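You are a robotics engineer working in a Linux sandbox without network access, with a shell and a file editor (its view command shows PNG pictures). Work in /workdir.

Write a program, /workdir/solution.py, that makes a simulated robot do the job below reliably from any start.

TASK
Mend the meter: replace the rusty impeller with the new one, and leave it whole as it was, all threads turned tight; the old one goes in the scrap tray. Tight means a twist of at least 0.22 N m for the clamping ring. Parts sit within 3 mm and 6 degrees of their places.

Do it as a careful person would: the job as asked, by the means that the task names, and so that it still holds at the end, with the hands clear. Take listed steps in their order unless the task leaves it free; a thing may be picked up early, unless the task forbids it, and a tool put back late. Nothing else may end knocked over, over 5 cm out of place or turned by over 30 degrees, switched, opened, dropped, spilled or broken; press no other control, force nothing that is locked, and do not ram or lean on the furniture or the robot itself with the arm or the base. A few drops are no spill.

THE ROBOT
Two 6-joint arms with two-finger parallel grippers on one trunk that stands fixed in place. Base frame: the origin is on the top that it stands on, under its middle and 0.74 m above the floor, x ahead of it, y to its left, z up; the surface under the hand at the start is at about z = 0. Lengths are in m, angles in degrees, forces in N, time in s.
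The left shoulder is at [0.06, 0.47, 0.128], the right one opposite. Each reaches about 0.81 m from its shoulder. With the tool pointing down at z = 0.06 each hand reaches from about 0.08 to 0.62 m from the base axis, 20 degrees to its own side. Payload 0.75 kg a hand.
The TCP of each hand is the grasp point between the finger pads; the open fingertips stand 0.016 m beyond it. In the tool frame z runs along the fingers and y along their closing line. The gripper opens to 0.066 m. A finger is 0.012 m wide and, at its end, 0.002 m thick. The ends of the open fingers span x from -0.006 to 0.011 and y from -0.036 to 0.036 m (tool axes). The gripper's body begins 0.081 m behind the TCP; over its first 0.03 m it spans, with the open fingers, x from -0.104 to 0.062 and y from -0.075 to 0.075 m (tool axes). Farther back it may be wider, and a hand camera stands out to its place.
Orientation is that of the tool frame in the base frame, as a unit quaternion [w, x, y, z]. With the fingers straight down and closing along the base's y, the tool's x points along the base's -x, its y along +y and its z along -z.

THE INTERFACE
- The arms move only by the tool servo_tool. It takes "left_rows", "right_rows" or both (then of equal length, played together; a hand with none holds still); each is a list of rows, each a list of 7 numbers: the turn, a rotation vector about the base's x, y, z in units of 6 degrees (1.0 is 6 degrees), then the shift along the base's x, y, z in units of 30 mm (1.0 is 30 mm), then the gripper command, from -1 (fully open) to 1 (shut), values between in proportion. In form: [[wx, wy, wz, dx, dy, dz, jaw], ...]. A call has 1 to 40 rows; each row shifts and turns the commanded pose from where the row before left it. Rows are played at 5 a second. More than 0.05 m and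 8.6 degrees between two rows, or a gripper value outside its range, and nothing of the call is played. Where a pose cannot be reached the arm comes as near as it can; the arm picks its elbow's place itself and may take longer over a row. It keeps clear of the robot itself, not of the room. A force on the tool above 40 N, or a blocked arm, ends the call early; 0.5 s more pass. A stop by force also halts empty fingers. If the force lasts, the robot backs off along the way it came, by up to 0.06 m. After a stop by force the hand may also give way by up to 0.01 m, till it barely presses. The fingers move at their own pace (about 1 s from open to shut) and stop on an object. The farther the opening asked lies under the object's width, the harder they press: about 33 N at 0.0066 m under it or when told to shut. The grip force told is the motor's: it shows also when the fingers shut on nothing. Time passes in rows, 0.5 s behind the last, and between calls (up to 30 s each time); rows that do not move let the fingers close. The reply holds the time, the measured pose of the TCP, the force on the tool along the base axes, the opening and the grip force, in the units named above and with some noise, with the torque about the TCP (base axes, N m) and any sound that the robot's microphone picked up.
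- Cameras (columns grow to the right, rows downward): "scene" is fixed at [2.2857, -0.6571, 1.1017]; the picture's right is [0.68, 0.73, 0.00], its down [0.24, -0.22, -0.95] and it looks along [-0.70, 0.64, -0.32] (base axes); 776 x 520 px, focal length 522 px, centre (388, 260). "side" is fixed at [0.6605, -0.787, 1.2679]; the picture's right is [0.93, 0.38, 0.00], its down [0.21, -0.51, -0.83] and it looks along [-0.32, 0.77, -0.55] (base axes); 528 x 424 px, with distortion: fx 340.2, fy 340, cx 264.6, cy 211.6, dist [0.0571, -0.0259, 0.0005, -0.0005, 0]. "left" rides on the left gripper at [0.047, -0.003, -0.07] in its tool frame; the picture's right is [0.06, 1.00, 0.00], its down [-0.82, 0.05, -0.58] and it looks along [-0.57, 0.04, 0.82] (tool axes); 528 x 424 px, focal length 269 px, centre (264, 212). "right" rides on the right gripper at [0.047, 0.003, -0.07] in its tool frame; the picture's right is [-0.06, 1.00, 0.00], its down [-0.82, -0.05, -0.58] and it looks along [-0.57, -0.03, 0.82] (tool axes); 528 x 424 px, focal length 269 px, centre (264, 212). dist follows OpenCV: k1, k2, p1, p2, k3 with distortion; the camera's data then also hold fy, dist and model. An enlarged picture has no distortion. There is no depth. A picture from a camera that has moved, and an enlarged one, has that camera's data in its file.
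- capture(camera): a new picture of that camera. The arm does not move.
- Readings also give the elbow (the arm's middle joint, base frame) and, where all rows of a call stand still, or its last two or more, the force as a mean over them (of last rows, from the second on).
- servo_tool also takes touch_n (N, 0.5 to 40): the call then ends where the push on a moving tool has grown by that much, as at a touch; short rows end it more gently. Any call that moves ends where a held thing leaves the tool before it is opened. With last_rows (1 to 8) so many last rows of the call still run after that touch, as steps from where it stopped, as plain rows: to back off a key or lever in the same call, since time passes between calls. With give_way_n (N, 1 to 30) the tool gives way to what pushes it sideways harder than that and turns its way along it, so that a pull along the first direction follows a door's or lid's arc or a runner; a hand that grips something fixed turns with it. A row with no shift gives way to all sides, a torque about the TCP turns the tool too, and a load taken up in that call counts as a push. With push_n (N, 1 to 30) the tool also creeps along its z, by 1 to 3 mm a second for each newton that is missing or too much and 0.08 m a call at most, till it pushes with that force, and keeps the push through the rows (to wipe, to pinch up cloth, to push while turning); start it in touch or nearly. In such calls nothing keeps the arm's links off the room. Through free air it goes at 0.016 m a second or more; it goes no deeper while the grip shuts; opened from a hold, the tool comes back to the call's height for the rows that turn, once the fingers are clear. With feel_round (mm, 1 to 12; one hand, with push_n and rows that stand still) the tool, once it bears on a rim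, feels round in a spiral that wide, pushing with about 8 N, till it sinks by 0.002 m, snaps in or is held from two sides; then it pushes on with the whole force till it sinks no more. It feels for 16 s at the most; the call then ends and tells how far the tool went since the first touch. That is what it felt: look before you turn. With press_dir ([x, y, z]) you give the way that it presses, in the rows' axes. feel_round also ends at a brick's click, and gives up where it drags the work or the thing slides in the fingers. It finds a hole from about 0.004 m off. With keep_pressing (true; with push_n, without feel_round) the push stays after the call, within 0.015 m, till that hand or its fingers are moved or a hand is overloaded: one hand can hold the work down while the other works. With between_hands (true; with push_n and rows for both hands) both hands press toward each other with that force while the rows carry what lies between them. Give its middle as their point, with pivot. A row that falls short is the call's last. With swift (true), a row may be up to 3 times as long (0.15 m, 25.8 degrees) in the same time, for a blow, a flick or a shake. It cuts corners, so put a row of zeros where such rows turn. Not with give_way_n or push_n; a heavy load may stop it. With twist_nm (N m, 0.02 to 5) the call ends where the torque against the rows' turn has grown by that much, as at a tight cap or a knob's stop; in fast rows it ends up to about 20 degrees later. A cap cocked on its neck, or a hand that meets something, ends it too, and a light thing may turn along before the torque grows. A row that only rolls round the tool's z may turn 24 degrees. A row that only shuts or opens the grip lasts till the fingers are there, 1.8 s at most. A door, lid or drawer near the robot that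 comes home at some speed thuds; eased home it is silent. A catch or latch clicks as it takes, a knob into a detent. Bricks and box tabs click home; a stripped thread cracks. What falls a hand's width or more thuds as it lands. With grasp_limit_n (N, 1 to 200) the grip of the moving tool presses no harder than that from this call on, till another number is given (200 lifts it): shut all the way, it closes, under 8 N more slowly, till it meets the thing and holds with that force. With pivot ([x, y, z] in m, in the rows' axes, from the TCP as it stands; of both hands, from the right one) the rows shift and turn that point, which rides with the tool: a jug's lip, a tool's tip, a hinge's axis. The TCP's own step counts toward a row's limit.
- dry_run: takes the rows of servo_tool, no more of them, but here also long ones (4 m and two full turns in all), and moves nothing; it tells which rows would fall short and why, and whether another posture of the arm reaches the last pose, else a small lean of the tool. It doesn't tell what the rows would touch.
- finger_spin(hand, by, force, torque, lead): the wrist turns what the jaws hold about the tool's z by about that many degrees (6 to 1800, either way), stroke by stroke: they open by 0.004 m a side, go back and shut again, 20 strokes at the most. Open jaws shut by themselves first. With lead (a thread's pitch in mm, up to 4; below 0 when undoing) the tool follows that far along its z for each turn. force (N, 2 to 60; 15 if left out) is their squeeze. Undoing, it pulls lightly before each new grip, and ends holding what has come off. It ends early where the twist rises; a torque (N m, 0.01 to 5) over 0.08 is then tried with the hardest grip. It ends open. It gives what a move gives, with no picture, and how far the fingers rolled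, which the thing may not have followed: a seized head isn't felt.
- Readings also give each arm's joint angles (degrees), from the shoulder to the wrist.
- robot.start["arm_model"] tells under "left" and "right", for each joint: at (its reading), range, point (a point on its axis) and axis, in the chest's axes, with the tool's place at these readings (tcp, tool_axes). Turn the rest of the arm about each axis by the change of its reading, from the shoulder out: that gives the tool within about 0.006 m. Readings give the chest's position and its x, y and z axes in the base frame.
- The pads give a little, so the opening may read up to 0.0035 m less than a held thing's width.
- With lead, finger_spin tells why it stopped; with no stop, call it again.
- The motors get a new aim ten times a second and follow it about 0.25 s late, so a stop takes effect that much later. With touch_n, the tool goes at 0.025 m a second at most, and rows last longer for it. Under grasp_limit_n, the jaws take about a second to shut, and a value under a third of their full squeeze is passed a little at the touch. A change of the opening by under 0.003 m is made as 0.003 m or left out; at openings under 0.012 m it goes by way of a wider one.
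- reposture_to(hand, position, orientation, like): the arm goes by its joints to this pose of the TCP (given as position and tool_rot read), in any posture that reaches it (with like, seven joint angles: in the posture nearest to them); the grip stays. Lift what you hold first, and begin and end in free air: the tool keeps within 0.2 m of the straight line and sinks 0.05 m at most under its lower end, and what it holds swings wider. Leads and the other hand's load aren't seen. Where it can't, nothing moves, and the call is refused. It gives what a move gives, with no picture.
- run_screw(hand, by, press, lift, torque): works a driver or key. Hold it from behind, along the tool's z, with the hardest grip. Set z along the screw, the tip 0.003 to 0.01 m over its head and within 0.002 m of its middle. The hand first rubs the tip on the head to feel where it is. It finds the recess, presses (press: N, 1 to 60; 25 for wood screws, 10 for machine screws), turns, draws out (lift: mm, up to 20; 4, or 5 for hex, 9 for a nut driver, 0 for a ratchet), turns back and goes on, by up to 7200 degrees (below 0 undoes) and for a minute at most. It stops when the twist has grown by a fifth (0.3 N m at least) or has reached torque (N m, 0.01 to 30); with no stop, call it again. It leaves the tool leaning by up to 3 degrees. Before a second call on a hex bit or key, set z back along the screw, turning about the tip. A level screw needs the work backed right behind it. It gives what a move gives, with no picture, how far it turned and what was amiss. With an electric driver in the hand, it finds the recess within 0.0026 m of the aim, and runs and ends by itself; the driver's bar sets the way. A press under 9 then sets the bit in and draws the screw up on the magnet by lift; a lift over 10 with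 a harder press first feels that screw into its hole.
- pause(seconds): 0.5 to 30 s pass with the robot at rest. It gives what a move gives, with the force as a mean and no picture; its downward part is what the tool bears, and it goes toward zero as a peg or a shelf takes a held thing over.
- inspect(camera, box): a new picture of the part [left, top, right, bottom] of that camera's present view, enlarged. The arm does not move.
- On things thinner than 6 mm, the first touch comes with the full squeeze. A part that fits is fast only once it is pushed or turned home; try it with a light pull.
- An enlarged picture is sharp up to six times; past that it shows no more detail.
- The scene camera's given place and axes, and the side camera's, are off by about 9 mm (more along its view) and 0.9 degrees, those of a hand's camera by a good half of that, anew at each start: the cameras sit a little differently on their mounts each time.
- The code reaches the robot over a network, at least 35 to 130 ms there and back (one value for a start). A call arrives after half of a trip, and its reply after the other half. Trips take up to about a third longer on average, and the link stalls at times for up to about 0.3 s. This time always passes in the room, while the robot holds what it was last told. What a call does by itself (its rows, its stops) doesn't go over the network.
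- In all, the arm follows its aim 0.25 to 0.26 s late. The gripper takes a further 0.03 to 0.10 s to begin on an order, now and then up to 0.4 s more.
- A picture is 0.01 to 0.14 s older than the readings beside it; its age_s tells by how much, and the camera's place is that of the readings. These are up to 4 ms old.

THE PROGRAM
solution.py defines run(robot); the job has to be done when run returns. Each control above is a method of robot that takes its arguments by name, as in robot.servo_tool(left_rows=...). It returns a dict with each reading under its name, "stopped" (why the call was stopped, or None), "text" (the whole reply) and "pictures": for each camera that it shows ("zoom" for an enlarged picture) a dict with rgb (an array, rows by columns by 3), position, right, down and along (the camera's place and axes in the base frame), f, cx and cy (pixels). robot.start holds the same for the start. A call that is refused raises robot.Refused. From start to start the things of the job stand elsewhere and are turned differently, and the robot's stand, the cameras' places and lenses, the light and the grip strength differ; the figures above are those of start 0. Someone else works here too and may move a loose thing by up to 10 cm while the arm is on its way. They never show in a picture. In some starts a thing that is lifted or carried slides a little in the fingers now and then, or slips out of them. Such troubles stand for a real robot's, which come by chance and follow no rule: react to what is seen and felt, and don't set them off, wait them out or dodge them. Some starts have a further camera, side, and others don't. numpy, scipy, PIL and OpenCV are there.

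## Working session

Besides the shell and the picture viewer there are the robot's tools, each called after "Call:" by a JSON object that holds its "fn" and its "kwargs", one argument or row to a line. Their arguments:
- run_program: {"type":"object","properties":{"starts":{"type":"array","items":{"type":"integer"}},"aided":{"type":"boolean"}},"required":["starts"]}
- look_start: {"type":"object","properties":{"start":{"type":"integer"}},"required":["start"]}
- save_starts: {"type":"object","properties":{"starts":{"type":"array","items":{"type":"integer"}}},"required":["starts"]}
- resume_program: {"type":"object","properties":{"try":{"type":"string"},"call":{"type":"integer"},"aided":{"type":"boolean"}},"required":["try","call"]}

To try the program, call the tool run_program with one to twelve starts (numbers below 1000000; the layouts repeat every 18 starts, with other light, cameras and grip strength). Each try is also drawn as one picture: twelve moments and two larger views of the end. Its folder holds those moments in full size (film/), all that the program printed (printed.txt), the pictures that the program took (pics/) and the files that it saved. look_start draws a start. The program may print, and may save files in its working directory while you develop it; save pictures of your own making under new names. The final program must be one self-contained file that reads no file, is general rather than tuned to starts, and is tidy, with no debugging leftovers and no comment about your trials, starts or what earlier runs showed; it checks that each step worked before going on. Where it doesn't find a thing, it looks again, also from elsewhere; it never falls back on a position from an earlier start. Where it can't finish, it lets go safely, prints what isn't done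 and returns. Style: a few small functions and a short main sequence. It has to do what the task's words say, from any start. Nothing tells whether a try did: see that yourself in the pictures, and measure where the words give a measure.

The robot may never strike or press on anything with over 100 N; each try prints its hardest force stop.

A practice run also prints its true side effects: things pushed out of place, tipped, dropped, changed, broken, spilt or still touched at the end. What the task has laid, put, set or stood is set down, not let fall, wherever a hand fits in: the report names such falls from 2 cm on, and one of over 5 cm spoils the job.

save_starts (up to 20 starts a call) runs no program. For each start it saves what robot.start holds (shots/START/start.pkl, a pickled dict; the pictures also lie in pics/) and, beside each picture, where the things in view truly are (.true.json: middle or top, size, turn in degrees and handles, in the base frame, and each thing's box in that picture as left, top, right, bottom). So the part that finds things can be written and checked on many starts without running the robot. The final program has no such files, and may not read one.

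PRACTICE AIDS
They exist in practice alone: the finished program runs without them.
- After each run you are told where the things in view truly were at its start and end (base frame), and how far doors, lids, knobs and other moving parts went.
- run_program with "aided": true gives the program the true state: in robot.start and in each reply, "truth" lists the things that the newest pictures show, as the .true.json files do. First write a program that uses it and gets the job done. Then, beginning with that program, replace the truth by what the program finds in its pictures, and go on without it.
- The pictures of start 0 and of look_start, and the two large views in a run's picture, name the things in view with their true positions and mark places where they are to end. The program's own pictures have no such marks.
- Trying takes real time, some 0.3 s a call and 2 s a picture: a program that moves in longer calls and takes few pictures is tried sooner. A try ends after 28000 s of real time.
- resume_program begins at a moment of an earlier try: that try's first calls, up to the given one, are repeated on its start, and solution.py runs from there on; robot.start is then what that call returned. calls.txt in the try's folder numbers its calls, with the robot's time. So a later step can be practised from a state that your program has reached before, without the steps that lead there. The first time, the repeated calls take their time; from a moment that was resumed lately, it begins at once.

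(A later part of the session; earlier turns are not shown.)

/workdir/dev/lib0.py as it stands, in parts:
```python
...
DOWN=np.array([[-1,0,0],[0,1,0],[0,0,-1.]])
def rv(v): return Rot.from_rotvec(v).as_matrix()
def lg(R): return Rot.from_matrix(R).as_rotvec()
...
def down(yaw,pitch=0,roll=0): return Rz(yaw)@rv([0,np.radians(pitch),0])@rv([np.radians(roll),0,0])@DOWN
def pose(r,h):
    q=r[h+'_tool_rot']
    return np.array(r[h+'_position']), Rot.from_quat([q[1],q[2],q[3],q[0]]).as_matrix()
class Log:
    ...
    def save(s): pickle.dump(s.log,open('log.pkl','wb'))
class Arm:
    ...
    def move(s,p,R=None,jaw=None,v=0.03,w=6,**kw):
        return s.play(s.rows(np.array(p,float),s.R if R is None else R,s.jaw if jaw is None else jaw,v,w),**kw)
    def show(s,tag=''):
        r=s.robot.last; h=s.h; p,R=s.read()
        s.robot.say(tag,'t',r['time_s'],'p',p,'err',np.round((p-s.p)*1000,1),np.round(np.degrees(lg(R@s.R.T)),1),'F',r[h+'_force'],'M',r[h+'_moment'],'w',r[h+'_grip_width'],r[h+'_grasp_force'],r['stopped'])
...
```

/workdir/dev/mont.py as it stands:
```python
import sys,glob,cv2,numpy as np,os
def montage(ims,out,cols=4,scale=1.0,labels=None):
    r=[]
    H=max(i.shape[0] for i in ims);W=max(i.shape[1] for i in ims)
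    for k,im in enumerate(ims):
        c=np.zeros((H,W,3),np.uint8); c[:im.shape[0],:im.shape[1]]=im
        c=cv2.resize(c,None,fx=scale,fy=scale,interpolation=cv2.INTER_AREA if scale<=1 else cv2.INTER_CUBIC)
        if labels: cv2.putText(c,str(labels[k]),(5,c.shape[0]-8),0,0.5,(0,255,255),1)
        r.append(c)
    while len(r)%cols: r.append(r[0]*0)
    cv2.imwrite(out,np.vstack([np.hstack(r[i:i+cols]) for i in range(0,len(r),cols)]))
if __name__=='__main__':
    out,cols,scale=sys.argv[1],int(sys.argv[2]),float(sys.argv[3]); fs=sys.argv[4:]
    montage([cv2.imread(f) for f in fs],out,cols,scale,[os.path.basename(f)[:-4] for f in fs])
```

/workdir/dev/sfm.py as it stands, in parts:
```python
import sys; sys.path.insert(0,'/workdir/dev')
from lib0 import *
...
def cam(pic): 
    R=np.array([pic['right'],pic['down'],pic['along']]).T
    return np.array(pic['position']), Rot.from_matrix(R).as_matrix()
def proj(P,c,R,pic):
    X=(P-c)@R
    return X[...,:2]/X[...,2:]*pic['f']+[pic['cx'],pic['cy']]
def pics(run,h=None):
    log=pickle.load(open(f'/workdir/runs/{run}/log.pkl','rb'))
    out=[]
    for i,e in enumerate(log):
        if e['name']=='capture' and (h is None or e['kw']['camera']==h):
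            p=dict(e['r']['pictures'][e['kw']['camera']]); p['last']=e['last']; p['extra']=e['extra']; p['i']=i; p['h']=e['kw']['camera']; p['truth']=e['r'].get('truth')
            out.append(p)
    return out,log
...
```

View /workdir/my/m.png

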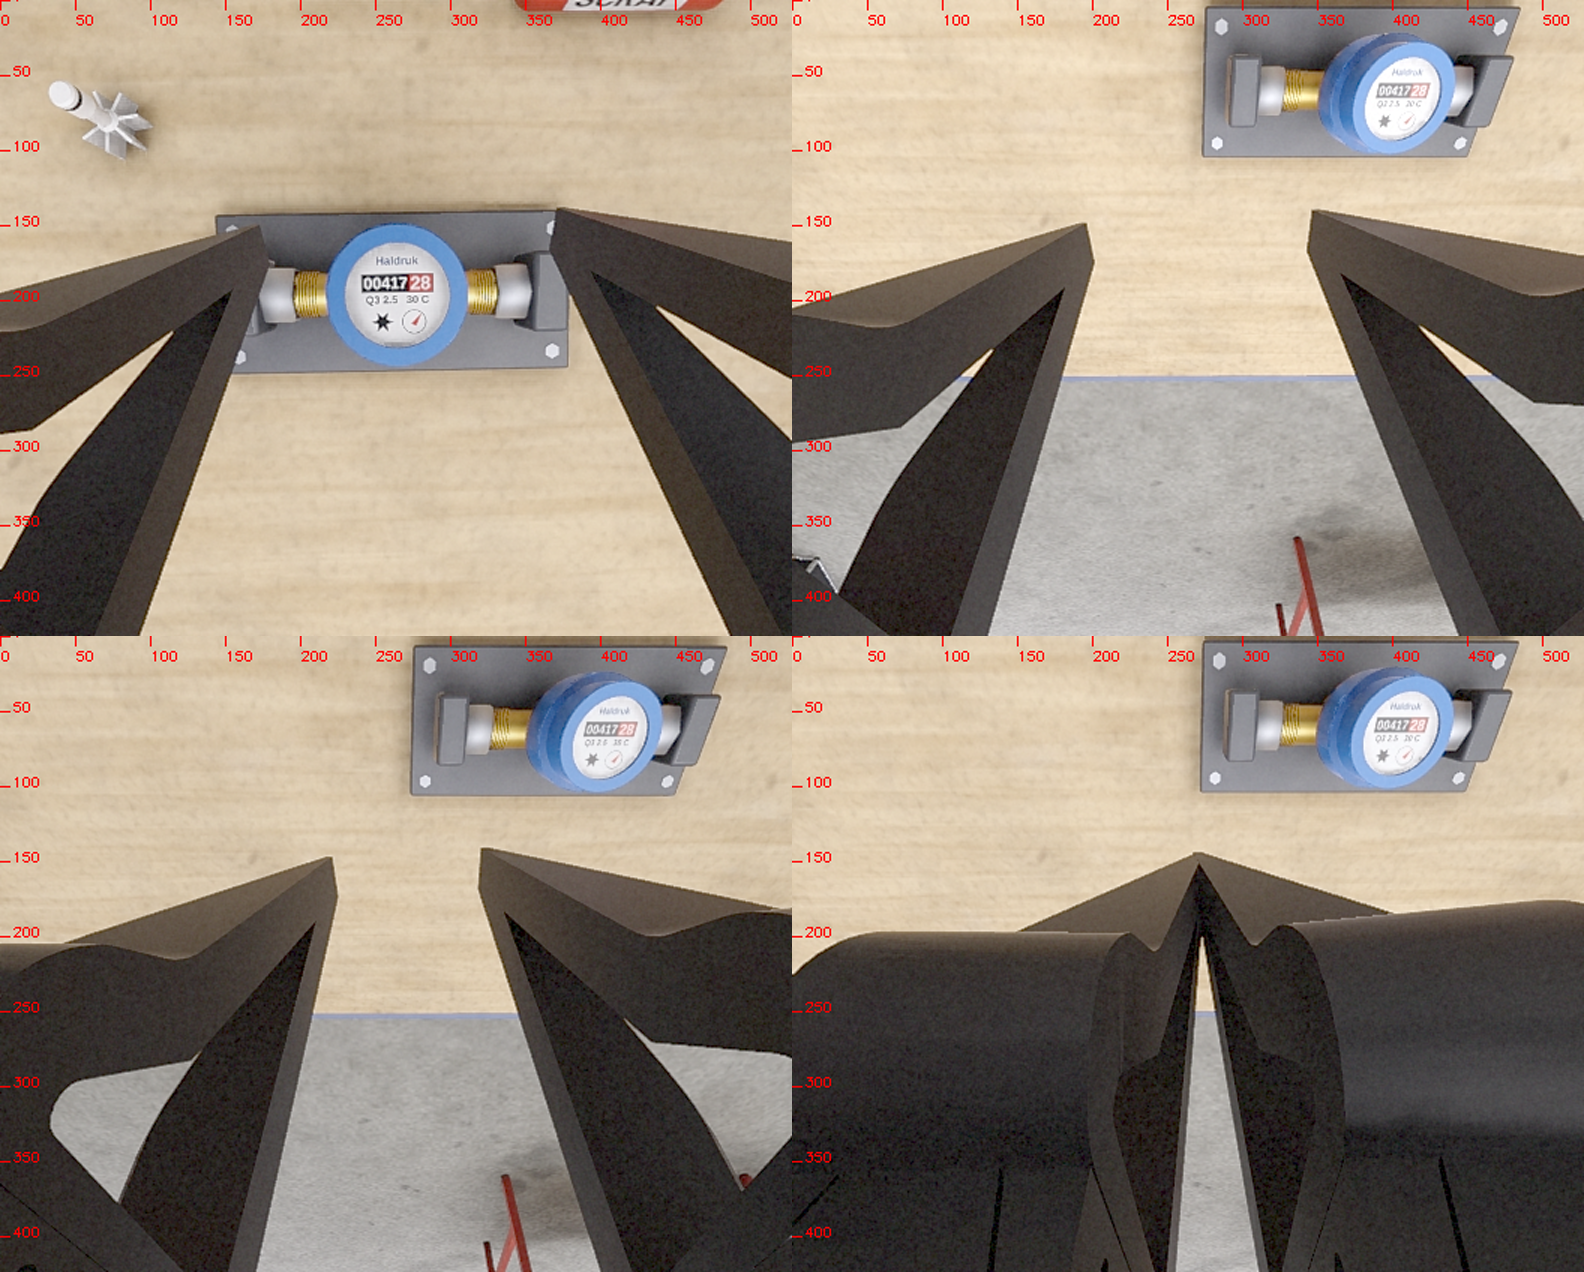

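```bash
cd /workdir; cat > /tmp/fing.py <<'EOF'
import sys; sys.path.insert(0,'/workdir/dev')
from sfm import *
from mont import montage
from scipy.ndimage import map_coordinates
P,log=pics('004_start0')
data=[] # (mount id, pic, opening, hand)
nom={}
for s in range(18):
    d=pickle.load(open(f'shots/{s}/start.pkl','rb'))
    for h in('left','right'):
        p=d['pictures'][h]; t,Rt=pose(d,h); c,R=cam(p)
        nom.setdefault(h,[]).append((Rt.T@(c-t),Rt.T@R))
        data.append([len(data),p,0.066,h])
for h in nom:
    c=np.array([n[0] for n in nom[h]]); R=Rot.from_matrix([n[1] for n in nom[h]])
    print(h,c.mean(0),c.std(0),R.mean().as_matrix().T,np.degrees((R*R.mean().inv()).as_rotvec().std(0)))
    nom[h]=(c.mean(0),R.mean().as_matrix())
for p,w in ((P[1],.0495),(P[2],.033),(P[3],.0165),(P[21],.066)): data.append([1,p,w,'right'])
def edges(g,w):
    A,B=g[0:3],g[3:6]; C=np.array([g[6],g[7],-0.01]); D=np.array([g[8],g[9],-0.045])
    out=[]
    for s in(-1,1):
        for a,b,sg in((C,A,1),(A,B,1),(B,D,1)):
            f=lambda X:np.array([X[0],s*(X[1]+w/2),X[2]])
            out.append((f(a),f(b),-s))
    return out
def mount(h,x): return nom[h][0]+x[:3],rv(x[3:])@nom[h][1]
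def measure(g,x,d,rng):
    k,p,w,h=d; c,R=mount(h,x[k]); G=np.log(cv2.GaussianBlur(p['rgb'].astype(np.float32).mean(2),(0,0),0.7)+200); out=[]
    for e,(a,b,s) in enumerate(edges(g,w)):
        ua,ub=proj(a,c,R,p),proj(b,c,R,p); t=(ub-ua)/np.linalg.norm(ub-ua); n=s*np.array([t[1],-t[0]])
        L=np.linalg.norm(ub-ua); u=ua+t*np.arange(4,L-4,3 if e%3==1 else 8)[:,None]
        u=u[(u[:,0]>20)&(u[:,0]<508)&(u[:,1]<405)]
        o=np.arange(-rng,rng+.01,.25); pts=u[:,None]+o[None,:,None]*n
        prof=map_coordinates(G,[pts[...,1],pts[...,0]],order=3,mode='nearest'); gr=np.gradient(prof,axis=1); j=gr.argmax(1)
        ok=gr.max(1)>0.008
        out.append(pts[np.arange(len(u)),j][ok])
    return out
def resid(g,x,d,m):
    k,p,w,h=d; c,R=mount(h,x[k]); r=[]
    for (a,b,s),u in zip(edges(g,w),m):
        ua,ub=proj(a,c,R,p),proj(b,c,R,p); t=(ub-ua)/np.linalg.norm(ub-ua)
        r.append((u-ua)@np.array([t[1],-t[0]]))
    return np.concatenate(r)
g=np.array([.006,0.001,.016,-.005,0.0,.016,.016,.02,-.015,.002]); x=np.zeros((36,6))
from scipy.optimize._numdiff import approx_derivative
for it,rng in enumerate([30,25,20,12,8,5,3,3,3]):
    M=[measure(g,x,d,rng) for d in data]
    for _ in range(3):
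        H=np.zeros((226,226));b=np.zeros(226);al=[]
        for d,m in zip(data,M):
            k=d[0]
            def f(v):
                xx=x.copy();xx[k]=v[10:];return resid(v[:10],xx,d,m)
            v=np.r_[g,x[k]]; r=f(v); J=approx_derivative(f,v,method='2-point',abs_step=1e-7); w=1/(1+(r/(rng/6))**2)/(rng/6)**2
            ix=np.r_[0:10,10+6*k:16+6*k]; H[np.ix_(ix,ix)]+=J.T@(J*w[:,None]); b[ix]+=J.T@(r*w); al.append(np.median(abs(r)))
        pr=np.r_[np.zeros(10)+1e2,np.tile([1/.003**2]*3+[1/.006**2]*3,36)]
        dx=-np.linalg.solve(H+np.diag(pr),b+pr*np.r_[g*0,x.ravel()]); g=g+dx[:10]; x=x+dx[10:].reshape(36,6)
    print(rng,np.round(g*1000,2),np.median(al),max(al))
print(np.round(np.c_[x[:,:3]*1000,np.degrees(x[:,3:]),al[:36]],2)[:12]); print(x[:,:3].std(0),np.degrees(x[:,3:].std(0)),np.round(al[36:],2))
ims=[]
for d in data[:4]+data[36:]:
    k,p,w,h=d; c,R=mount(h,x[k]); im=p['rgb'][:,:,::-1].copy()
    for a,b,s in edges(g,w): cv2.polylines(im,[(proj(np.array([a,b]),c,R,p)*16).astype(np.int32)],False,(0,255,0),1,cv2.LINE_AA,4)
    ims.append(im)
montage(ims,'my/m.png',4,0.7)
EOF
time python3 /tmp/fing.py
```

```text
left [ 0.0473 -0.0028 -0.0699] [0.0002 0.0002 0.0002] [[ 0.0604  0.9982  0.0004]
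 [-0.8165  0.0496 -0.5751]
 [-0.5741  0.0344  0.8181]] [0.0491 0.046  0.0769]
right [ 0.0471  0.0028 -0.0702] [0.0006 0.0004 0.0008] [[-0.0596  0.9982  0.0001]
 [-0.8166 -0.0488 -0.5751]
 [-0.5741 -0.0344  0.818 ]] [0.043  0.0548 0.0687]
30 [  8.82  -1.28  15.08  -2.07  -0.14  12.23  12.7   14.37 -22.83   5.43] 0.6432466368836034 2.193326829203485
25 [  8.59  -0.23  14.89  -1.22  -0.45  14.38  12.96  12.94 -23.01   5.54] 0.2936354040629998 0.732612004768775
20 [  8.58  -0.2   14.98  -1.36  -0.35  14.69  12.84  13.31 -23.15   5.62] 0.2311398560558227 0.7418603773264468
12 [  8.44  -0.08  15.33  -1.49  -0.27  14.91  12.94  13.08 -23.32   5.71] 0.17623307816232947 0.7401474829337632
8 [  8.4   -0.03  15.47  -1.53  -0.25  15.01  13.    12.91 -23.4    5.76] 0.1367181720063497 0.7867325600164163
5 [  8.39  -0.01  15.51  -1.5   -0.26  14.98  13.1   12.57 -23.48   5.8 ] 0.08304708610222239 0.7860347862099836
3 [  8.35   0.04  15.63  -1.47  -0.27  14.95  13.19  12.29 -23.47   5.8 ] 0.03907223567429861 0.7985657210133834
3 [  8.34   0.03  15.62  -1.47  -0.28  14.93  13.19  12.31 -23.46   5.8 ] 0.0194428163225307 0.7492793624870422
3 [  8.35   0.03  15.61  -1.48  -0.27  14.97  13.21  12.21 -23.46   5.8 ] 0.015221180386662373 0.7523774138241502
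[[ -4.49  -7.18   2.45  -0.07   0.09  -0.09   0.01]
 [ -6.91  -2.58  -0.77   0.17   0.53  -0.02   0.23]
 [ -2.37   1.89   7.15  -0.9   -0.37   0.45   0.01]
 [  6.59  -3.05  -3.82   0.16  -0.16   1.     0.02]
 [  0.5    3.93   6.03  -0.4    0.11  -0.54   0.01]
 [ -3.27  -0.37   2.18   0.    -0.51   0.19   0.02]
 [  0.76   0.24  -3.81  -0.58  -0.07   0.3    0.03]
 [ -4.04  -4.35   6.45  -0.04  -0.09   0.23   0.01]
 [  2.74  -0.94 -11.66  -0.15  -0.09  -0.51   0.01]
 [ 10.4   -6.42  -8.42   0.21   0.01   0.19   0.01]
 [ -4.25   1.04  -5.43  -0.25  -0.18   0.17   0.02]
 [  3.68   1.34   0.98   0.44   0.06   0.18   0.01]]
[0.004  0.0034 0.0056] [0.427  0.2611 0.3592] [0.75 0.24 0.27 0.24]
real	0m11.375s
user	0m11.329s
sys	0m0.140s
```

View /workdir/my/m.png

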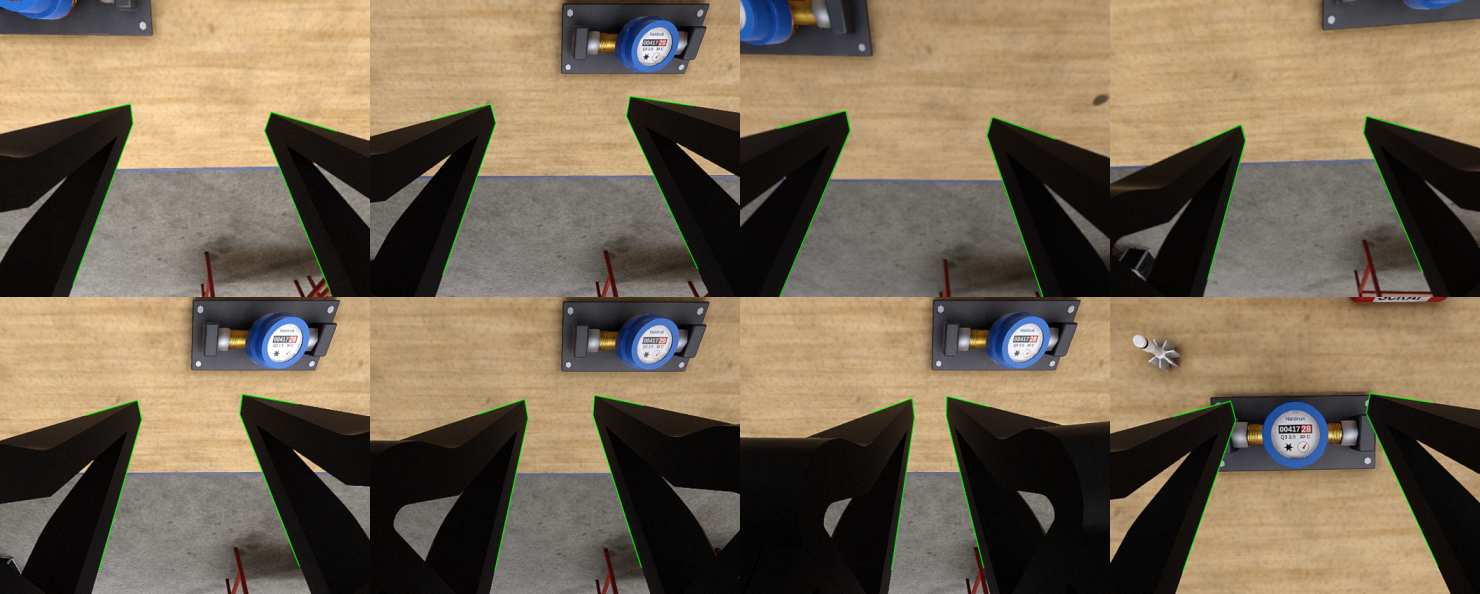

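```bash
cd /workdir; cat >> dev/sfm.py <<'EOF'
def fk(q,am):
    R=np.eye(3);t=np.zeros(3);ax=[];pts=[]
    at=np.delete(am['at'],2)
    for j,jj in enumerate((0,1,3,4,5,6)):
        a=np.array(am['axis'][jj]);p=np.array(am['point'][jj])+[0,0,0.128]; a=a/np.linalg.norm(a)
        ax.append(R@a);pts.append(R@p+t)
        Q=rv(a*(q[j]-np.radians(at[j])))
        t=R@(p-Q@p)+t;R=R@Q
    p=R@(np.array(am['tcp'])+[0,0,0.128])+t; ax=np.array(ax)
    return p,R@Rot.from_matrix(np.array(am['tool_axes']).T).as_matrix(),np.vstack([np.cross(ax,p-np.array(pts)).T,ax.T])
def ik(p,R,q,am):
    q=q.copy()
    for _ in range(12):
        p0,R0,J=fk(q,am); q+=np.linalg.solve(J,np.r_[p-p0,lg(R@R0.T)])
    return q
def joints(r,h): return np.radians(np.delete(r[h+'_joint angles'],2))
EOF
cat > /tmp/a.py <<'EOF'
import sys; sys.path.insert(0,'/workdir/dev')
from sfm import *
P,log=pics('004_start0')
am=log[0]['r']['arm_model']['right']; D=[];T=[]; qo=None
for e in log:
    if e['name']=='servo_tool' and 'right_rows' in e['kw']:
        r=e['r']; q=joints(r,'right'); qa=ik(*e['extra']['right'],q,am); J=fk(q,am)[2]
        tau=J.T@np.r_[r['right_force'],r['right_moment']]
        D.append(np.degrees(qa-q));T.append(tau)
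        if qo is not None and len(D)>11: print(np.round(np.degrees(q-qo),0),np.round(D[-1],2),np.round(tau,2))
        qo=q
D=np.array(D);T=np.array(T)
for j in range(6):
    c=np.polyfit(T[:,j],D[:,j],1); print(j,c,np.std(D[:,j]-np.polyval(c,T[:,j])))
EOF
python3 /tmp/a.py
```

```text
[ 0.  0. -0.  0.  0.  0.] [-0.01 -0.07 -0.04 -0.08 -0.03  0.02] [-0.22  0.6   1.35 -0.16  0.68  0.01]
[16.  5.  2. -0. -9. 16.] [-0.04  0.64 -0.95  0.25  0.12  0.43] [ 0.28  0.59  2.76  0.1   2.12 -0.12]
[-3. 11. -6. -0. -4. -3.] [-0.36  0.78 -1.84  0.45  0.58 -0.39] [-0.23  1.5   4.14 -0.03  3.04  0.09]
[-2.  1.  6.  0. -8. -2.] [-0.46  0.94 -0.7   0.45  0.27 -0.5 ] [ 0.18 -1.77 -1.77  0.12 -0.54  0.1 ]
[-2.  2. -1.  0. -0. -2.] [-0.2   0.96 -2.03  0.45  0.58 -0.34] [0.21 1.8  4.2  0.13 2.82 0.08]
[ -0.   0.  -1.   1.   1. -45.] [-0.09  0.57 -1.35 -0.58  0.12 -0.24] [0.51 1.44 4.09 0.24 2.79 0.13]
[ -0.   1.  -1.   1.   1. -45.] [ 0.21 -0.12 -0.35 -1.11 -0.88 -0.03] [0.17 0.83 2.17 0.15 1.56 0.08]
[ -4. -15.  19.   0.  -4.  -4.] [-0.08 -1.16  0.96 -1.11 -1.16 -0.12] [-0.38 -0.26 -3.36 -0.05 -2.38  0.1 ]
[  3.  16. -20.  -0.   5. -41.] [ 0.62 -0.53  0.36 -0.94 -2.11 -0.02] [-0.31  1.74  4.57 -0.06  3.07  0.14]
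[  0.   1.  -1.  -1.   1. -45.] [ 0.32 -1.24  1.78 -0.14 -3.35 -0.22] [-0.54  0.84  2.87 -0.1   2.18  0.12]
[ -4.   5. -15.  -0.  10.  -4.] [-0.08 -1.76  2.49 -0.04 -3.45 -0.32] [-0.52  1.86  4.43 -0.08  3.55  0.11]
[  3.  -5.  16.   1. -12.  93.] [ 0.61 -1.42  0.85 -1.21 -1.48  0.87] [-0.3   0.14 -1.85 -0.12 -1.83 -0.13]
[ 0. -1.  2. -1. -2. 90.] [ 0.1  -0.44 -1.03  0.25  0.68  0.46] [-0.05  0.   -2.78 -0.04 -2.54 -0.13]
[ 0. -0.  0. -1.  1. 45.] [-0.2  -0.35 -1.21  1.04 -0.06  0.26] [-0.37  1.32  0.69 -0.13 -0.18 -0.09]
[ 0.  0. -2. -0.  2. 45.] [-0.29 -0.36  0.4   1.32 -1.69  0.07] [ 0.05 -0.17  0.69  0.02  0.77 -0.13]
[  0.  -0.   2.   1.  -2. -89.] [-0.4  -0.14 -1.53  0.25  0.88 -0.54] [ 0.03  1.23 -0.06  0.03 -0.77  0.11]
[-10.  13. -29.  28.  28.  -1.] [-0.33  0.82 -1.46  0.59  0.7  -0.12] [ 1.9   1.23  3.53 -0.09  3.62 -0.06]
[  0. -16.  31. -10. -17.  -8.] [-0.21 -0.54 -0.11 -0.41  0.11 -0.58] [-0.86 -0.86 -3.77  0.38 -2.74  0.1 ]
[ 15. -11.  20. -17. -20. -15.] [ 0.08 -0.35 -0.27 -0.46 -0.15 -0.27] [-0.42 -0.5  -3.63 -0.05 -2.34  0.17]
[ -3. -11.  20.   0. -10. -33.] [-0.1  -0.04 -0.08 -0.78 -0.54  0.16] [ 0.39 -0.48 -3.23  0.4  -1.81  0.13]
[-14.  -2.   3.   0.   0. -44.] [ 0.44 -0.4   0.45 -1.22 -1.41  0.81] [-0.19 -0.31 -3.3  -0.   -2.17  0.08]
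[ -5.  15. -21.  -0.   7. -45.] [-0.03  0.06 -0.17 -0.84 -2.28 -0.05] [0.2  0.94 3.53 0.21 2.   0.14]
[  3.  14. -26.  -1.  12. -27.] [ 0.44 -0.76  0.85 -0.34 -2.71 -0.49] [-0.4   1.5   4.19 -0.12  2.89  0.13]
0 [-0.1834 -0.0121] 0.23715156564703097
1 [-0.0165 -0.1525] 0.6167096760425894
2 [-0.0306 -0.1165] 0.9310674586359469
3 [-1.0169 -0.1097] 0.5802660846825928
4 [-0.172  -0.4443] 1.079495093483079
5 [-2.2306  0.0439] 0.2582295099383901
```

```bash
cd /workdir; cat > /tmp/a.py <<'EOF'
import sys; sys.path.insert(0,'/workdir/dev')
from sfm import *
P,log=pics('004_start0')
am=log[0]['r']['arm_model']['right']; D=[];T=[]; qo=None
p0,R0=pose(log[0]['r'],'right')
for e in log:
    if e['name']=='servo_tool' and 'right_rows' in e['kw']:
        r=e['r']; q=joints(r,'right'); p,R=e['extra']['right']; qa=ik(p,R@R0.T@DOWN,q,am); J=fk(q,am)[2]
        F=np.array(r['right_force']); Jw=J[:3,:3]+np.cross(J[3:,:3].T,-fk(q,am)[1][:,2]*0.2).T
        tau=np.r_[Jw.T@F,J[3:,3:].T@r['right_moment']]
        D.append(np.degrees(qa-q));T.append(tau)
        if qo is not None and len(D)>11: print(np.round(np.degrees(q-qo),0),np.round(D[-1],2),np.round(tau,2))
        qo=q
D=np.array(D);T=np.array(T)
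for j in range(6):
    c=np.polyfit(T[:,j],D[:,j],1); print(j,c,np.std(D[:,j]-np.polyval(c,T[:,j])))
EOF
python3 /tmp/a.py
```

```text
[ 0.  0. -0.  0.  0.  0.] [ 0.02 -1.05  1.32 -0.16 -1.65  0.49] [-0.21 -0.09  0.66 -0.06 -0.12  0.01]
[16.  5.  2. -0. -9. 16.] [ 0.16 -0.29  0.44 -0.19 -1.5   1.03] [ 0.17 -1.54  0.63  0.02  0.15 -0.12]
[-3. 11. -6. -0. -4. -3.] [-0.21 -0.28 -0.11  0.09 -1.29  0.19] [-0.12 -1.55  1.1   0.01  0.12  0.09]
[-2.  1.  6.  0. -8. -2.] [-0.33 -0.02  0.91  0.13 -1.57  0.11] [ 0.28 -1.24 -1.23  0.01  0.11  0.1 ]
[-2.  2. -1.  0. -0. -2.] [-0.09 -0.03 -0.35  0.18 -1.31  0.25] [ 0.31 -1.02  1.38  0.    0.12  0.08]
[ -0.   0.  -1.   1.   1. -45.] [-0.36 -0.29  0.1   0.1  -1.52 -0.1 ] [ 0.61 -1.35  1.29  0.01 -0.09  0.13]
[ -0.   1.  -1.   1.   1. -45.] [-0.27 -0.34  0.02  0.1  -1.3  -0.13] [ 0.22 -0.73  0.61  0.07  0.11  0.08]
[ -4. -15.  19.   0.  -4.  -4.] [-0.65 -1.28  1.15  0.13 -1.4  -0.41] [-0.24  2.13 -0.98  0.05  0.05  0.1 ]
[  3.  16. -20.  -0.   5. -41.] [ 0.21  0.03 -0.59  0.1  -1.05 -0.03] [-0.22 -1.34  1.49  0.04 -0.14  0.14]
[  0.   1.  -1.  -1.   1. -45.] [ 0.21 -0.22  0.06  0.13 -1.44  0.12] [-0.44 -1.34  0.69  0.07  0.05  0.12]
[ -4.   5. -15.  -0.  10.  -4.] [-0.15 -0.4   0.12  0.14 -1.21  0.09] [-0.41 -1.7   0.88  0.07 -0.1   0.12]
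[  3.  -5.  16.   1. -12.  93.] [ 0.13 -1.64  1.22  0.   -1.9   0.77] [-0.4   1.98 -0.01  0.04 -0.15 -0.13]
[ 0. -1.  2. -1. -2. 90.] [ 0.21 -1.43  0.65 -0.02 -1.21  1.05] [-0.19  2.54 -0.24  0.04 -0.12 -0.13]
[ 0. -0.  0. -1.  1. 45.] [ 0.22 -0.9  -0.28 -0.01 -1.1   1.21] [-0.46  1.49  0.86  0.04 -0.13 -0.09]
[ 0.  0. -2. -0.  2. 45.] [ 0.19 -0.13  0.02  0.11 -1.26  1.08] [-0.07 -0.95 -0.08  0.05  0.09 -0.13]
[  0.  -0.   2.   1.  -2. -89.] [-0.29 -1.13  0.15 -0.02 -1.01  0.05] [ 0.14  2.    0.72 -0.03 -0.12  0.11]
[-10.  13. -29.  28.  28.  -1.] [-0.34 -0.95  1.59  0.07 -1.65 -0.43] [ 0.18 -1.93  0.37 -0.04 -0.12 -0.06]
[  0. -16.  31. -10. -17.  -8.] [-0.19 -1.52  1.33 -0.49 -1.57 -0.26] [ 0.13  1.72 -1.19  0.09  0.03  0.1 ]
[ 15. -11.  20. -17. -20. -15.] [-0.04 -1.14  0.92 -0.21 -1.76  0.01] [-0.23  1.84 -1.29  0.04  0.13  0.17]
[ -3. -11.  20.   0. -10. -33.] [-0.57 -0.57  0.64  0.17 -1.6  -0.25] [ 0.55  1.33 -1.41  0.11  0.12  0.13]
[-14.  -2.   3.   0.   0. -44.] [-0.26 -0.42  0.48  0.14 -1.46  0.  ] [-0.07  1.87 -1.13  0.02 -0.16  0.08]
[ -5.  15. -21.  -0.   7. -45.] [-0.44  0.6  -1.    0.1  -1.14 -0.28] [ 0.31 -1.07  1.52  0.09 -0.14  0.14]
[  3.  14. -26.  -1.  12. -27.] [ 0.28  0.21 -0.79  0.08 -0.87 -0.23] [-0.29 -1.4   1.29  0.   -0.06  0.13]
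0 [-0.428  -0.0804] 0.19544571837097421
1 [-0.2663 -0.725 ] 0.3954342516699081
2 [-0.4807  0.7885] 0.6347918467842002
3 [ 0.7845 -0.0178] 0.1456354914941203
4 [-0.2672 -1.4769] 0.26099938523583094
5 [-3.8655  0.4108] 0.2575742395069272
```

```bash
cd /workdir; cat > solution.py <<'EOF'
import sys; sys.path.insert(0,'/workdir/dev')
from lib0 import *
def run(robot):
    robot=Log(robot)
    try: go(robot)
    finally: robot.save()
def go(robot):
    L,R=Arm(robot,'left'),Arm(robot,'right')
    L.R=DOWN.copy(); R.R=DOWN.copy()
    def both(p,yaw,v=0.04,pitch=0):
        tl=(np.array([p[0],-p[1],p[2]]),down(-yaw,pitch)); tr=(np.array(p),down(yaw,pitch))
        n=1
        for a,t in((L,tl),(R,tr)): n=max(n,int(np.ceil(max(np.linalg.norm(t[0]-a.p)/v,np.linalg.norm(np.degrees(lg(t[1]@a.R.T)))/8))))
        kw={}
        for a,t in((L,tl),(R,tr)):
            d=t[0]-a.p; w=np.degrees(lg(t[1]@a.R.T)); a.p,a.R=t; robot.extra[a.h]=(a.p.copy(),a.R.copy())
            kw[a.h+'_rows']=[[*map(float,w/6/n),*map(float,d/.03/n),-1]]*n
        r=robot.servo_tool(**kw); L.show('L');R.show('R')
    def snap(): L.snap();R.snap()
    for p,yaw in [((.25,-.2,.32),0),((.25,-.2,.32),90),((.25,-.2,.32),180),((.25,-.2,.2),90),((.2,-.15,.15),45),((.35,-.15,.15),135),((.38,-.3,.1),90),((.42,-.4,.1),160),((.3,-.42,.1),20),((.18,-.25,.1),60),((.18,-.25,.1),-60),((.05,-.2,.12),90),((.25,-.15,.1),0)]:
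        both(p,yaw); snap()
    for dz in (.02,0,-.01,0,.01,.02,.01,0):
        both((.25,-.15,.1+dz),0,v=.01)
    snap()
    both((.25,-.15,.11),0,v=.01); snap()
    for k in (1,2,3,4,5,6,7,8,7,6,5,4,3,2,1,0):
        both((.25,-.15,.11+k*.001),0)
    both((.3,-.3,.25),0)
    for a in (L,R):
        s=1 if a is R else -1
        for off,yaw in (((-.04,0,.2),0),((0,0,.14),0),((0,0,.14),90*s),((0,0,.14),180*s),((0,0,.14),90*s)):
            a.move(np.array([.245,0,0])+off,down(yaw),v=.04,w=8); a.show(a.h); a.snap()
        a.move([.3,-.3*s,.25],down(0),v=.04,w=8)
EOF
```

```text
(no output)
```

Call:
{"fn": "run_program", "kwargs": {
  "starts": [1,4,7]
}}

```text
start 1: the program ran to its end; ended at 90 s after 91 calls; force stops 0; side effects: none; picture: runs/005_start1/film.png
truly, at the start (base frame, m): new impeller middle [0.129, -0.061, 0.025], turned -60.0 degrees; meter register middle [0.245, 0.0, 0.087], turned 90.0 degrees; meter hood middle [0.245, 0.0, 0.077], turned 90.0 degrees; scrap top [0.02, 0.14, 0.004], turned 90.0 degrees; scrap tray middle [0.02, 0.14, 0.015], turned 90.0 degrees
truly, at the end (base frame, m): new impeller middle [0.129, -0.061, 0.025], turned -60.0 degrees; meter register middle [0.245, 0.0, 0.087], turned 90.0 degrees; meter hood middle [0.245, 0.0, 0.077], turned 90.0 degrees; scrap top [0.02, 0.14, 0.004], turned 90.0 degrees; scrap tray middle [0.02, 0.14, 0.015], turned 90.0 degrees

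start 4: the program ran to its end; ended at 99 s after 91 calls; force stops 0; side effects: none; picture: runs/005_start4/film.png
truly, at the start (base frame, m): new impeller middle [0.123, -0.055, 0.025], turned 176.0 degrees; meter register middle [0.245, 0.0, 0.087], turned 90.0 degrees; meter hood middle [0.245, 0.0, 0.077], turned 90.0 degrees; scrap top [0.02, 0.14, 0.004], turned 90.0 degrees; scrap tray middle [0.02, 0.14, 0.015], turned 90.0 degrees
truly, at the end (base frame, m): new impeller middle [0.123, -0.055, 0.025], turned 176.0 degrees; meter register middle [0.245, 0.0, 0.087], turned 90.0 degrees; meter hood middle [0.245, 0.0, 0.077], turned 90.0 degrees; scrap top [0.02, 0.14, 0.004], turned 90.0 degrees; scrap tray middle [0.02, 0.14, 0.015], turned 90.0 degrees

start 7: the program ran to its end; ended at 96 s after 91 calls; force stops 0; side effects: none; picture: runs/005_start7/film.png
truly, at the start (base frame, m): new impeller middle [0.141, -0.071, 0.025], turned 142.0 degrees; meter register middle [0.245, 0.0, 0.087], turned 90.0 degrees; meter hood middle [0.245, 0.0, 0.077], turned 90.0 degrees; scrap top [0.02, 0.14, 0.004], turned 90.0 degrees; scrap tray middle [0.02, 0.14, 0.015], turned 90.0 degrees
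truly, at the end (base frame, m): new impeller middle [0.141, -0.071, 0.025], turned 142.0 degrees; meter register middle [0.245, 0.0, 0.087], turned 90.0 degrees; meter hood middle [0.245, 0.0, 0.077], turned 90.0 degrees; scrap top [0.02, 0.14, 0.004], turned 90.0 degrees; scrap tray middle [0.02, 0.14, 0.015], turned 90.0 degrees
```

```bash
cd /workdir; ls -l --time-style=full-iso runs/*/log.pkl runs/*/solution.py | tail -8; cat > /tmp/a.py <<'EOF'
import sys; sys.path.insert(0,'/workdir/dev')
from sfm import *
import glob
for run in sorted(glob.glob('runs/*'))[-3:]:
  P,log=pics(run[5:])
  for h in('left','right'):
    am=log[0]['r']['arm_model'][h]; D=[];T=[];G=[];S=[]; qo=joints(log[0]['r'],h)
    for e in log:
        if e['name']=='servo_tool' and h+'_rows' in e['kw']:
            r=e['r']; q=ik(*pose(r,h),joints(r,h),am); p,R=e['extra'][h]; qa=ik(p+[0,0,.01],R,q,am); J=fk(q,am)[2]
            F=np.array(r[h+'_force']); Jw=J[:3,:3]+np.cross(J[3:,:3].T,-fk(q,am)[1][:,2]*0.2).T
            tau=np.r_[Jw.T@F,J[3:,3:].T@r[h+'_moment']]
            D.append(np.degrees(qa-q));T.append(tau);G.append(np.r_[0,Jw[2,1:],0,0,0]);S.append(np.degrees(q-qo))
            if run.endswith('start4') and h=='right': print(np.round(np.degrees(q-qo),1),np.round(D[-1],2),np.round(tau,2),np.round((pose(r,h)[0]-p)*1000,1))
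            qo=q
    D=np.array(D);T=np.array(T);G=np.array(G)
    print(run,h)
    for j in range(6):
        A=np.c_[T[:,j],G[:,j],np.ones(len(T))]; c=np.linalg.lstsq(A,D[:,j],rcond=None)[0]; print('  ',j,np.round(c,2),np.round(np.std(D[:,j]-A@c),2),np.round(np.percentile(T[:,j],[10,90]),2),end=';')
    print()
EOF
python3 /tmp/a.py
```

```text
-rw-r--r-- 1 agent agent 22199350 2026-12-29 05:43:19.288077457 +0000 runs/004_start0/log.pkl
-rw-r--r-- 1 agent agent      991 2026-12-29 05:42:19.025940818 +0000 runs/004_start0/solution.py
-rw-r--r-- 1 agent agent 30267421 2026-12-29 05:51:17.224097616 +0000 runs/005_start1/log.pkl
-rw-r--r-- 1 agent agent     1676 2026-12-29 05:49:46.897470981 +0000 runs/005_start1/solution.py
-rw-r--r-- 1 agent agent 30267250 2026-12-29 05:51:23.020097860 +0000 runs/005_start4/log.pkl
-rw-r--r-- 1 agent agent     1676 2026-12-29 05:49:47.547035675 +0000 runs/005_start4/solution.py
-rw-r--r-- 1 agent agent 30267652 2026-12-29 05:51:22.620097843 +0000 runs/005_start7/log.pkl
-rw-r--r-- 1 agent agent     1676 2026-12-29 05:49:47.286164669 +0000 runs/005_start7/solution.py
runs/005_start1 left
   0 [-0.11  0.   -0.03] 0.15 [-0.27  0.23];   1 [-0.41  1.89  0.02] 0.21 [-1.01  1.73];   2 [-0.45 19.91  4.84] 0.27 [-1.02  1.47];   3 [ 0.26  0.   -0.01] 0.08 [-0.05  0.06];   4 [-0.97  0.    0.31] 0.22 [-0.11  0.12];   5 [-3.73  0.    0.13] 0.18 [-0.12  0.11];
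runs/005_start1 right
   0 [-0.33  0.    0.03] 0.12 [-0.28  0.39];   1 [-0.37  1.54 -0.03] 0.16 [-1.1   1.93];   2 [-0.37 10.78  2.35] 0.23 [-1.05  1.48];   3 [ 0.73  0.   -0.04] 0.06 [-0.05  0.04];   4 [-1.25  0.    0.12] 0.19 [-0.11  0.13];   5 [-3.97  0.    0.37] 0.14 [-0.11  0.09];
runs/005_start4 left
   0 [-0.11  0.   -0.09] 0.15 [-0.33  0.31];   1 [-0.39  1.54 -0.03] 0.24 [-1.06  1.47];   2 [-0.43  8.87  1.62] 0.28 [-1.19  1.74];   3 [-0.45  0.   -0.04] 0.07 [-0.08  0.01];   4 [-1.37  0.    0.43] 0.17 [-0.09  0.09];   5 [-3.87  0.    0.09] 0.21 [-0.1   0.09];
[  1.3 -28.6  26.9  -0.    1.3   1.3] [-0.11 -1.06 -0.53 -0.14  0.79  0.3 ] [-0.19  1.04 -0.98  0.1  -0.11 -0.09] [2.2 5.1 1.2]
[ -0.1  -0.2   0.2  -0.    1.1 -90. ] [ 0.01 -0.84 -0.73 -0.21 -0.26  0.27] [0.25 1.18 0.92 0.02 0.12 0.1 ] [-0.1  0.9  1.6]
[  0.   -0.   -0.3  -0.3  -0.2 -89.5] [ 0.01 -0.83 -0.37  0.1  -0.13 -0.19] [ 0.01  0.43 -0.31  0.06  0.1   0.04] [1.3 1.2 3.4]
[  0.2  -3.   26.    0.2 -23.   88.9] [-0.17 -0.83  0.36 -0.09 -0.79  0.97] [-0.11  0.25 -0.94 -0.11  0.13 -0.14] [-1.2  0.6  7.1]
[11.2  4.   4.6  0.1 -9.5 56.6] [ 0.14  0.16 -0.31 -0.16 -0.18  0.82] [-0.45 -0.79 -0.87  0.    0.08 -0.07] [-0.6 -2.1  9.4]
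[ -18.3   15.8  -19.8   -0.2    5.3 -107.9] [-0.15 -0.27 -0.87 -0.04 -0.45  0.19] [ 0.2  -1.04  1.12  0.05  0.1   0.12] [-4.4 -3.   3.5]
[-20.2  -9.   23.    0.1 -13.7  24. ] [ 0.19 -1.49  0.08 -0.1  -0.54  1.36] [ 0.09  1.92 -1.06 -0.13  0.1  -0.15] [-1.4 -1.7  1. ]
[-16.5  -0.5   0.2  -0.3  -0.  -85.7] [-0.31 -0.26 -1.08  0.23 -0.34  0.02] [ 0.37  0.45  0.95  0.12 -0.1   0.12] [-7.3 -0.2  3.2]
[  0.  -21.8  23.3   0.6  -2.1 139.1] [ 0.42 -0.52  0.04 -0.39 -0.55  1.67] [-0.11  1.16 -1.07 -0.1  -0.06 -0.13] [-1.7 -0.9  8. ]
[50.1  0.2  0.3 -0.2 -0.3 11. ] [-0.02  0.37 -1.27 -0.22 -0.31  0.33] [-0.4  -0.78  1.32  0.03  0.11 -0.07] [-4.6 -6.8  5.6]
[  0.2   0.2  -0.3  -0.3  -0.6 119.9] [-0.22  0.16 -0.93  0.11  0.19  0.4 ] [-0.29 -0.19 -0.05  0.04  0.1  -0.09] [-2.7 -3.7  6.3]
[  30.4    2.1   -6.1    0.3    4.5 -118.7] [ 0.16  0.31 -1.06 -0.21 -0.22 -0.09] [ 0.17 -1.14  0.91 -0.02  0.1   0.06] [ 0.3 -6.4  6.3]
[-32.5  19.9 -18.3  -0.2  -1.6  56.1] [-0.16  0.19 -1.35  0.02  0.24  0.98] [ 0.02 -1.15  1.16  0.07  0.13 -0.05] [-4.1 -5.1  4.7]
[-0.1 -0.3 -2.   0.   3.2  0.4] [-0.05 -0.72 -1.74 -0.02  0.71  0.53] [-0.03  1.76  1.27  0.05 -0.13 -0.06] [-3.7 -5.5 -3.2]
[ 0.   0.1  1.4  0.1 -3.2  0.1] [-0.07  0.41 -0.78 -0.11  0.3   0.43] [-0.1  -1.24 -1.06  0.04  0.11 -0.05] [-2.2 -2.2  8.9]
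[ 0.   0.6  1.2  0.  -1.9  0. ] [-0.09  0.48 -0.92 -0.11  0.38  0.41] [-0.06 -1.03 -0.93  0.09  0.13  0.  ] [-2.6 -2.6  8.7]
[-0.  -0.  -0.  -0.1  1.5 -0.1] [-0.07 -0.2  -2.   -0.04  0.71  0.52] [-0.18  1.06  1.23  0.04 -0.1  -0.04] [-4.9 -7.1 -0.9]
[-0.1 -0.3 -1.4  0.1  2.1  0. ] [-0.02 -0.54 -1.73 -0.13  0.47  0.49] [ 0.12  1.84  1.2  -0.06 -0.05 -0.01] [-4.4 -6.4 -1.9]
[ 0.  -0.2 -1.4  0.   1.9 -0.1] [-0.03 -0.9  -1.51 -0.17  0.44  0.6 ] [ 0.46  1.96  1.4  -0.01 -0.08  0.1 ] [-3.9 -5.1 -3.2]
[ 0.  -0.1  0.1 -0.  -1.4  0.1] [-0.04 -0.15 -0.37 -0.13  0.05  0.46] [ 0.32 -0.13 -1.09 -0.04  0.09  0.11] [-1.5 -1.2  7.2]
[ 0.   0.5  1.1  0.  -1.9  0. ] [-0.07 -0.02 -0.35 -0.15  0.15  0.44] [-0.05 -0.73 -0.82 -0.03  0.09  0.02] [-1.5 -0.7  8.2]
[-0.  -0.  -0.  -0.   1.4 -0.1] [-0.06 -0.66 -1.47 -0.15  0.57  0.57] [ 0.27  1.14  1.33 -0.05 -0.08  0.05] [-3.8 -4.7 -1.4]
[-0.  -0.  -0.2  0.   0.4 -0. ] [-0.02 -0.71 -1.37 -0.19  0.36  0.62] [ 0.17  1.09  1.26 -0.04 -0.1   0.01] [-3.8 -4.9 -1.2]
[ 0.   0.  -0.1 -0.1  0.1  0.1] [-0.06 -0.79 -1.42 -0.13  0.4   0.56] [-0.03  1.94  1.25 -0.04 -0.14 -0.03] [-3.9 -5.  -2. ]
[-0.  -0.  -0.1  0.   0.2  0.1] [-0.03 -0.84 -1.47 -0.17  0.35  0.48] [ 0.01  1.51  1.31 -0.01 -0.14  0.07] [-4.1 -5.4 -2.6]
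[-0.  -0.  -0.3 -0.   0.3 -0. ] [-0.   -0.88 -1.31 -0.17  0.23  0.51] [ 0.1   1.36  1.15 -0.03 -0.1   0.07] [-3.7 -5.1 -2.1]
[ 0.  -0.2 -0.   0.   0.2  0. ] [-0.01 -0.78 -1.41 -0.17  0.23  0.5 ] [ 0.32  1.83  1.22 -0.01 -0.13  0.07] [-4.  -5.5 -1.9]
[ 0.  -0.  -0.2 -0.   0.1  0. ] [-0.01 -0.79 -1.33 -0.13  0.31  0.49] [ 0.23  1.65  1.42 -0.07 -0.1   0.01] [-3.5 -4.9 -1.6]
[ 0.1 -0.1 -0.2 -0.   0.1  0.1] [-0.08 -0.76 -1.24 -0.09  0.35  0.41] [ 0.01  1.98  1.58 -0.03 -0.15  0.05] [-3.4 -4.2 -1. ]
[-0.   0.1 -0.1  0.   0.2 -0. ] [-0.05 -0.88 -1.23 -0.13  0.3   0.45] [ 0.22  2.02  1.66 -0.05 -0.1   0.02] [-3.4 -4.3 -1.7]
[ 0. -0. -0. -0.  0.  0.] [-0.05 -0.81 -1.08 -0.13  0.08  0.45] [ 0.05  1.61  0.92 -0.06  0.08  0.03] [-3.4 -4.3 -0.5]
[-0.  -0.1  0.   0.1 -0.3 -0.1] [-0.01 -0.7  -0.98 -0.21  0.22  0.52] [ 0.03  0.92  0.28 -0.04  0.12  0.02] [-2.9 -3.4  0.7]
[ 0. -0. -0. -0.  0.  0.] [-0.01 -0.63 -0.84 -0.21  0.02  0.52] [ 0.34  1.07  0.14 -0.04  0.09  0.05] [-2.9 -3.4  1.8]
[ 0.   0.   0.  -0.1 -0.3  0.1] [-0.04 -0.58 -0.74 -0.13  0.18  0.46] [ 0.27  0.86 -0.42 -0.01  0.1   0.04] [-2.3 -2.5  2.6]
[-0.  -0.  -0.   0.  -0.3 -0. ] [-0.04 -0.52 -0.62 -0.15  0.25  0.46] [ 0.4   1.   -1.08 -0.02  0.09  0.02] [-1.9 -1.7  3.6]
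[-0. -0.  0. -0. -0. -0.] [-0.04 -0.45 -0.53 -0.15  0.09  0.47] [ 0.17  0.59 -1.   -0.06  0.08  0.02] [-1.9 -1.8  4.5]
[-0.   0.   0.1 -0.  -0.2 -0. ] [-0.01 -0.42 -0.54 -0.15  0.08  0.5 ] [ 0.14  0.52 -0.87 -0.03  0.08  0.03] [-1.8 -2.   4.6]
[ 0.  -0.   0.1 -0.  -0.2  0. ] [-0.03 -0.34 -0.48 -0.1   0.08  0.47] [ 0.19  0.19 -0.84  0.    0.08  0.05] [-1.6 -1.7  5.5]
[-24.1 -17.9  -5.    0.2  23.8 -24. ] [ 0.06 -0.35 -2.08 -0.29  0.82  0.5 ] [ 0.13  1.53  1.41 -0.04 -0.06  0.08] [-2.8 -1.1 -2.6]
[ 37.2  40.1 -44.4  -0.2   3.8  36.8] [ 0.41  0.2  -2.3  -0.12  0.98  1.2 ] [-0.04 -0.83  1.2  -0.03 -0.08 -0.09] [ 2.  -4.  -0.2]
[-4.1  2.8  5.7  0.  -9.1 -3.7] [ 0.17 -0.25 -0.49 -0.15  0.19  0.51] [ 0.28 -1.11 -0.85  0.    0.09  0.08] [ 0.5 -1.3  5.2]
[  0.    0.2   0.1   0.    0.5 -89.5] [ 0.16 -0.46 -0.62 -0.23 -0.31  0.01] [ 0.25 -0.81  0.66  0.05  0.1   0.13] [-0.6 -3.2  2.7]
[  0.    0.    0.1  -0.1  -0.2 -89.8] [ 0.14 -0.52 -0.67 -0.18 -0.24 -0.2 ] [-0.14 -0.51  0.61  0.01  0.    0.11] [-0.6 -3.1  2. ]
[-0.   0.2 -0.4  0.1  0.2 89. ] [ 0.15 -0.67 -0.35 -0.22 -0.38  0.8 ] [-0.3  -0.75  0.39 -0.   -0.12 -0.11] [-0.4 -2.4  2.3]
[-32.1 -42.7  36.1  -0.1   6.1  57.4] [-0.95 -1.    0.67 -0.1  -0.58  0.18] [ 0.1   1.17 -0.91  0.07 -0.1  -0.08] [-1.2  5.6  8.3]
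runs/005_start4 right
   0 [-0.09  0.   -0.02] 0.19 [-0.19  0.32];   1 [-0.35  2.16  0.52] 0.24 [-1.04  1.89];   2 [ -0.49 -12.69  -4.37] 0.36 [-1.04  1.37];   3 [ 0.92  0.   -0.12] 0.09 [-0.06  0.07];   4 [-1.62  0.    0.13] 0.37 [-0.12  0.12];   5 [-2.87  0.    0.52] 0.27 [-0.09  0.11];
runs/005_start7 left
   0 [-0.22  0.   -0.07] 0.11 [-0.32  0.43];   1 [-0.36  1.59  0.21] 0.2 [-1.01  1.73];   2 [-0.45  8.37  1.57] 0.25 [-1.11  1.56];   3 [0.08 0.   0.01] 0.1 [-0.06  0.06];   4 [-0.76  0.    0.17] 0.24 [-0.11  0.12];   5 [-3.41  0.    0.22] 0.14 [-0.11  0.12];
runs/005_start7 right
   0 [-0.27  0.    0.1 ] 0.18 [-0.24  0.26];   1 [-0.38  1.74  0.21] 0.18 [-0.96  1.67];   2 [-0.42  9.82  1.83] 0.25 [-0.91  1.29];   3 [ 0.46  0.   -0.17] 0.11 [-0.09  0.05];   4 [-1.08  0.    0.38] 0.23 [-0.13  0.12];   5 [-3.81  0.    0.4 ] 0.23 [-0.1   0.09];
```

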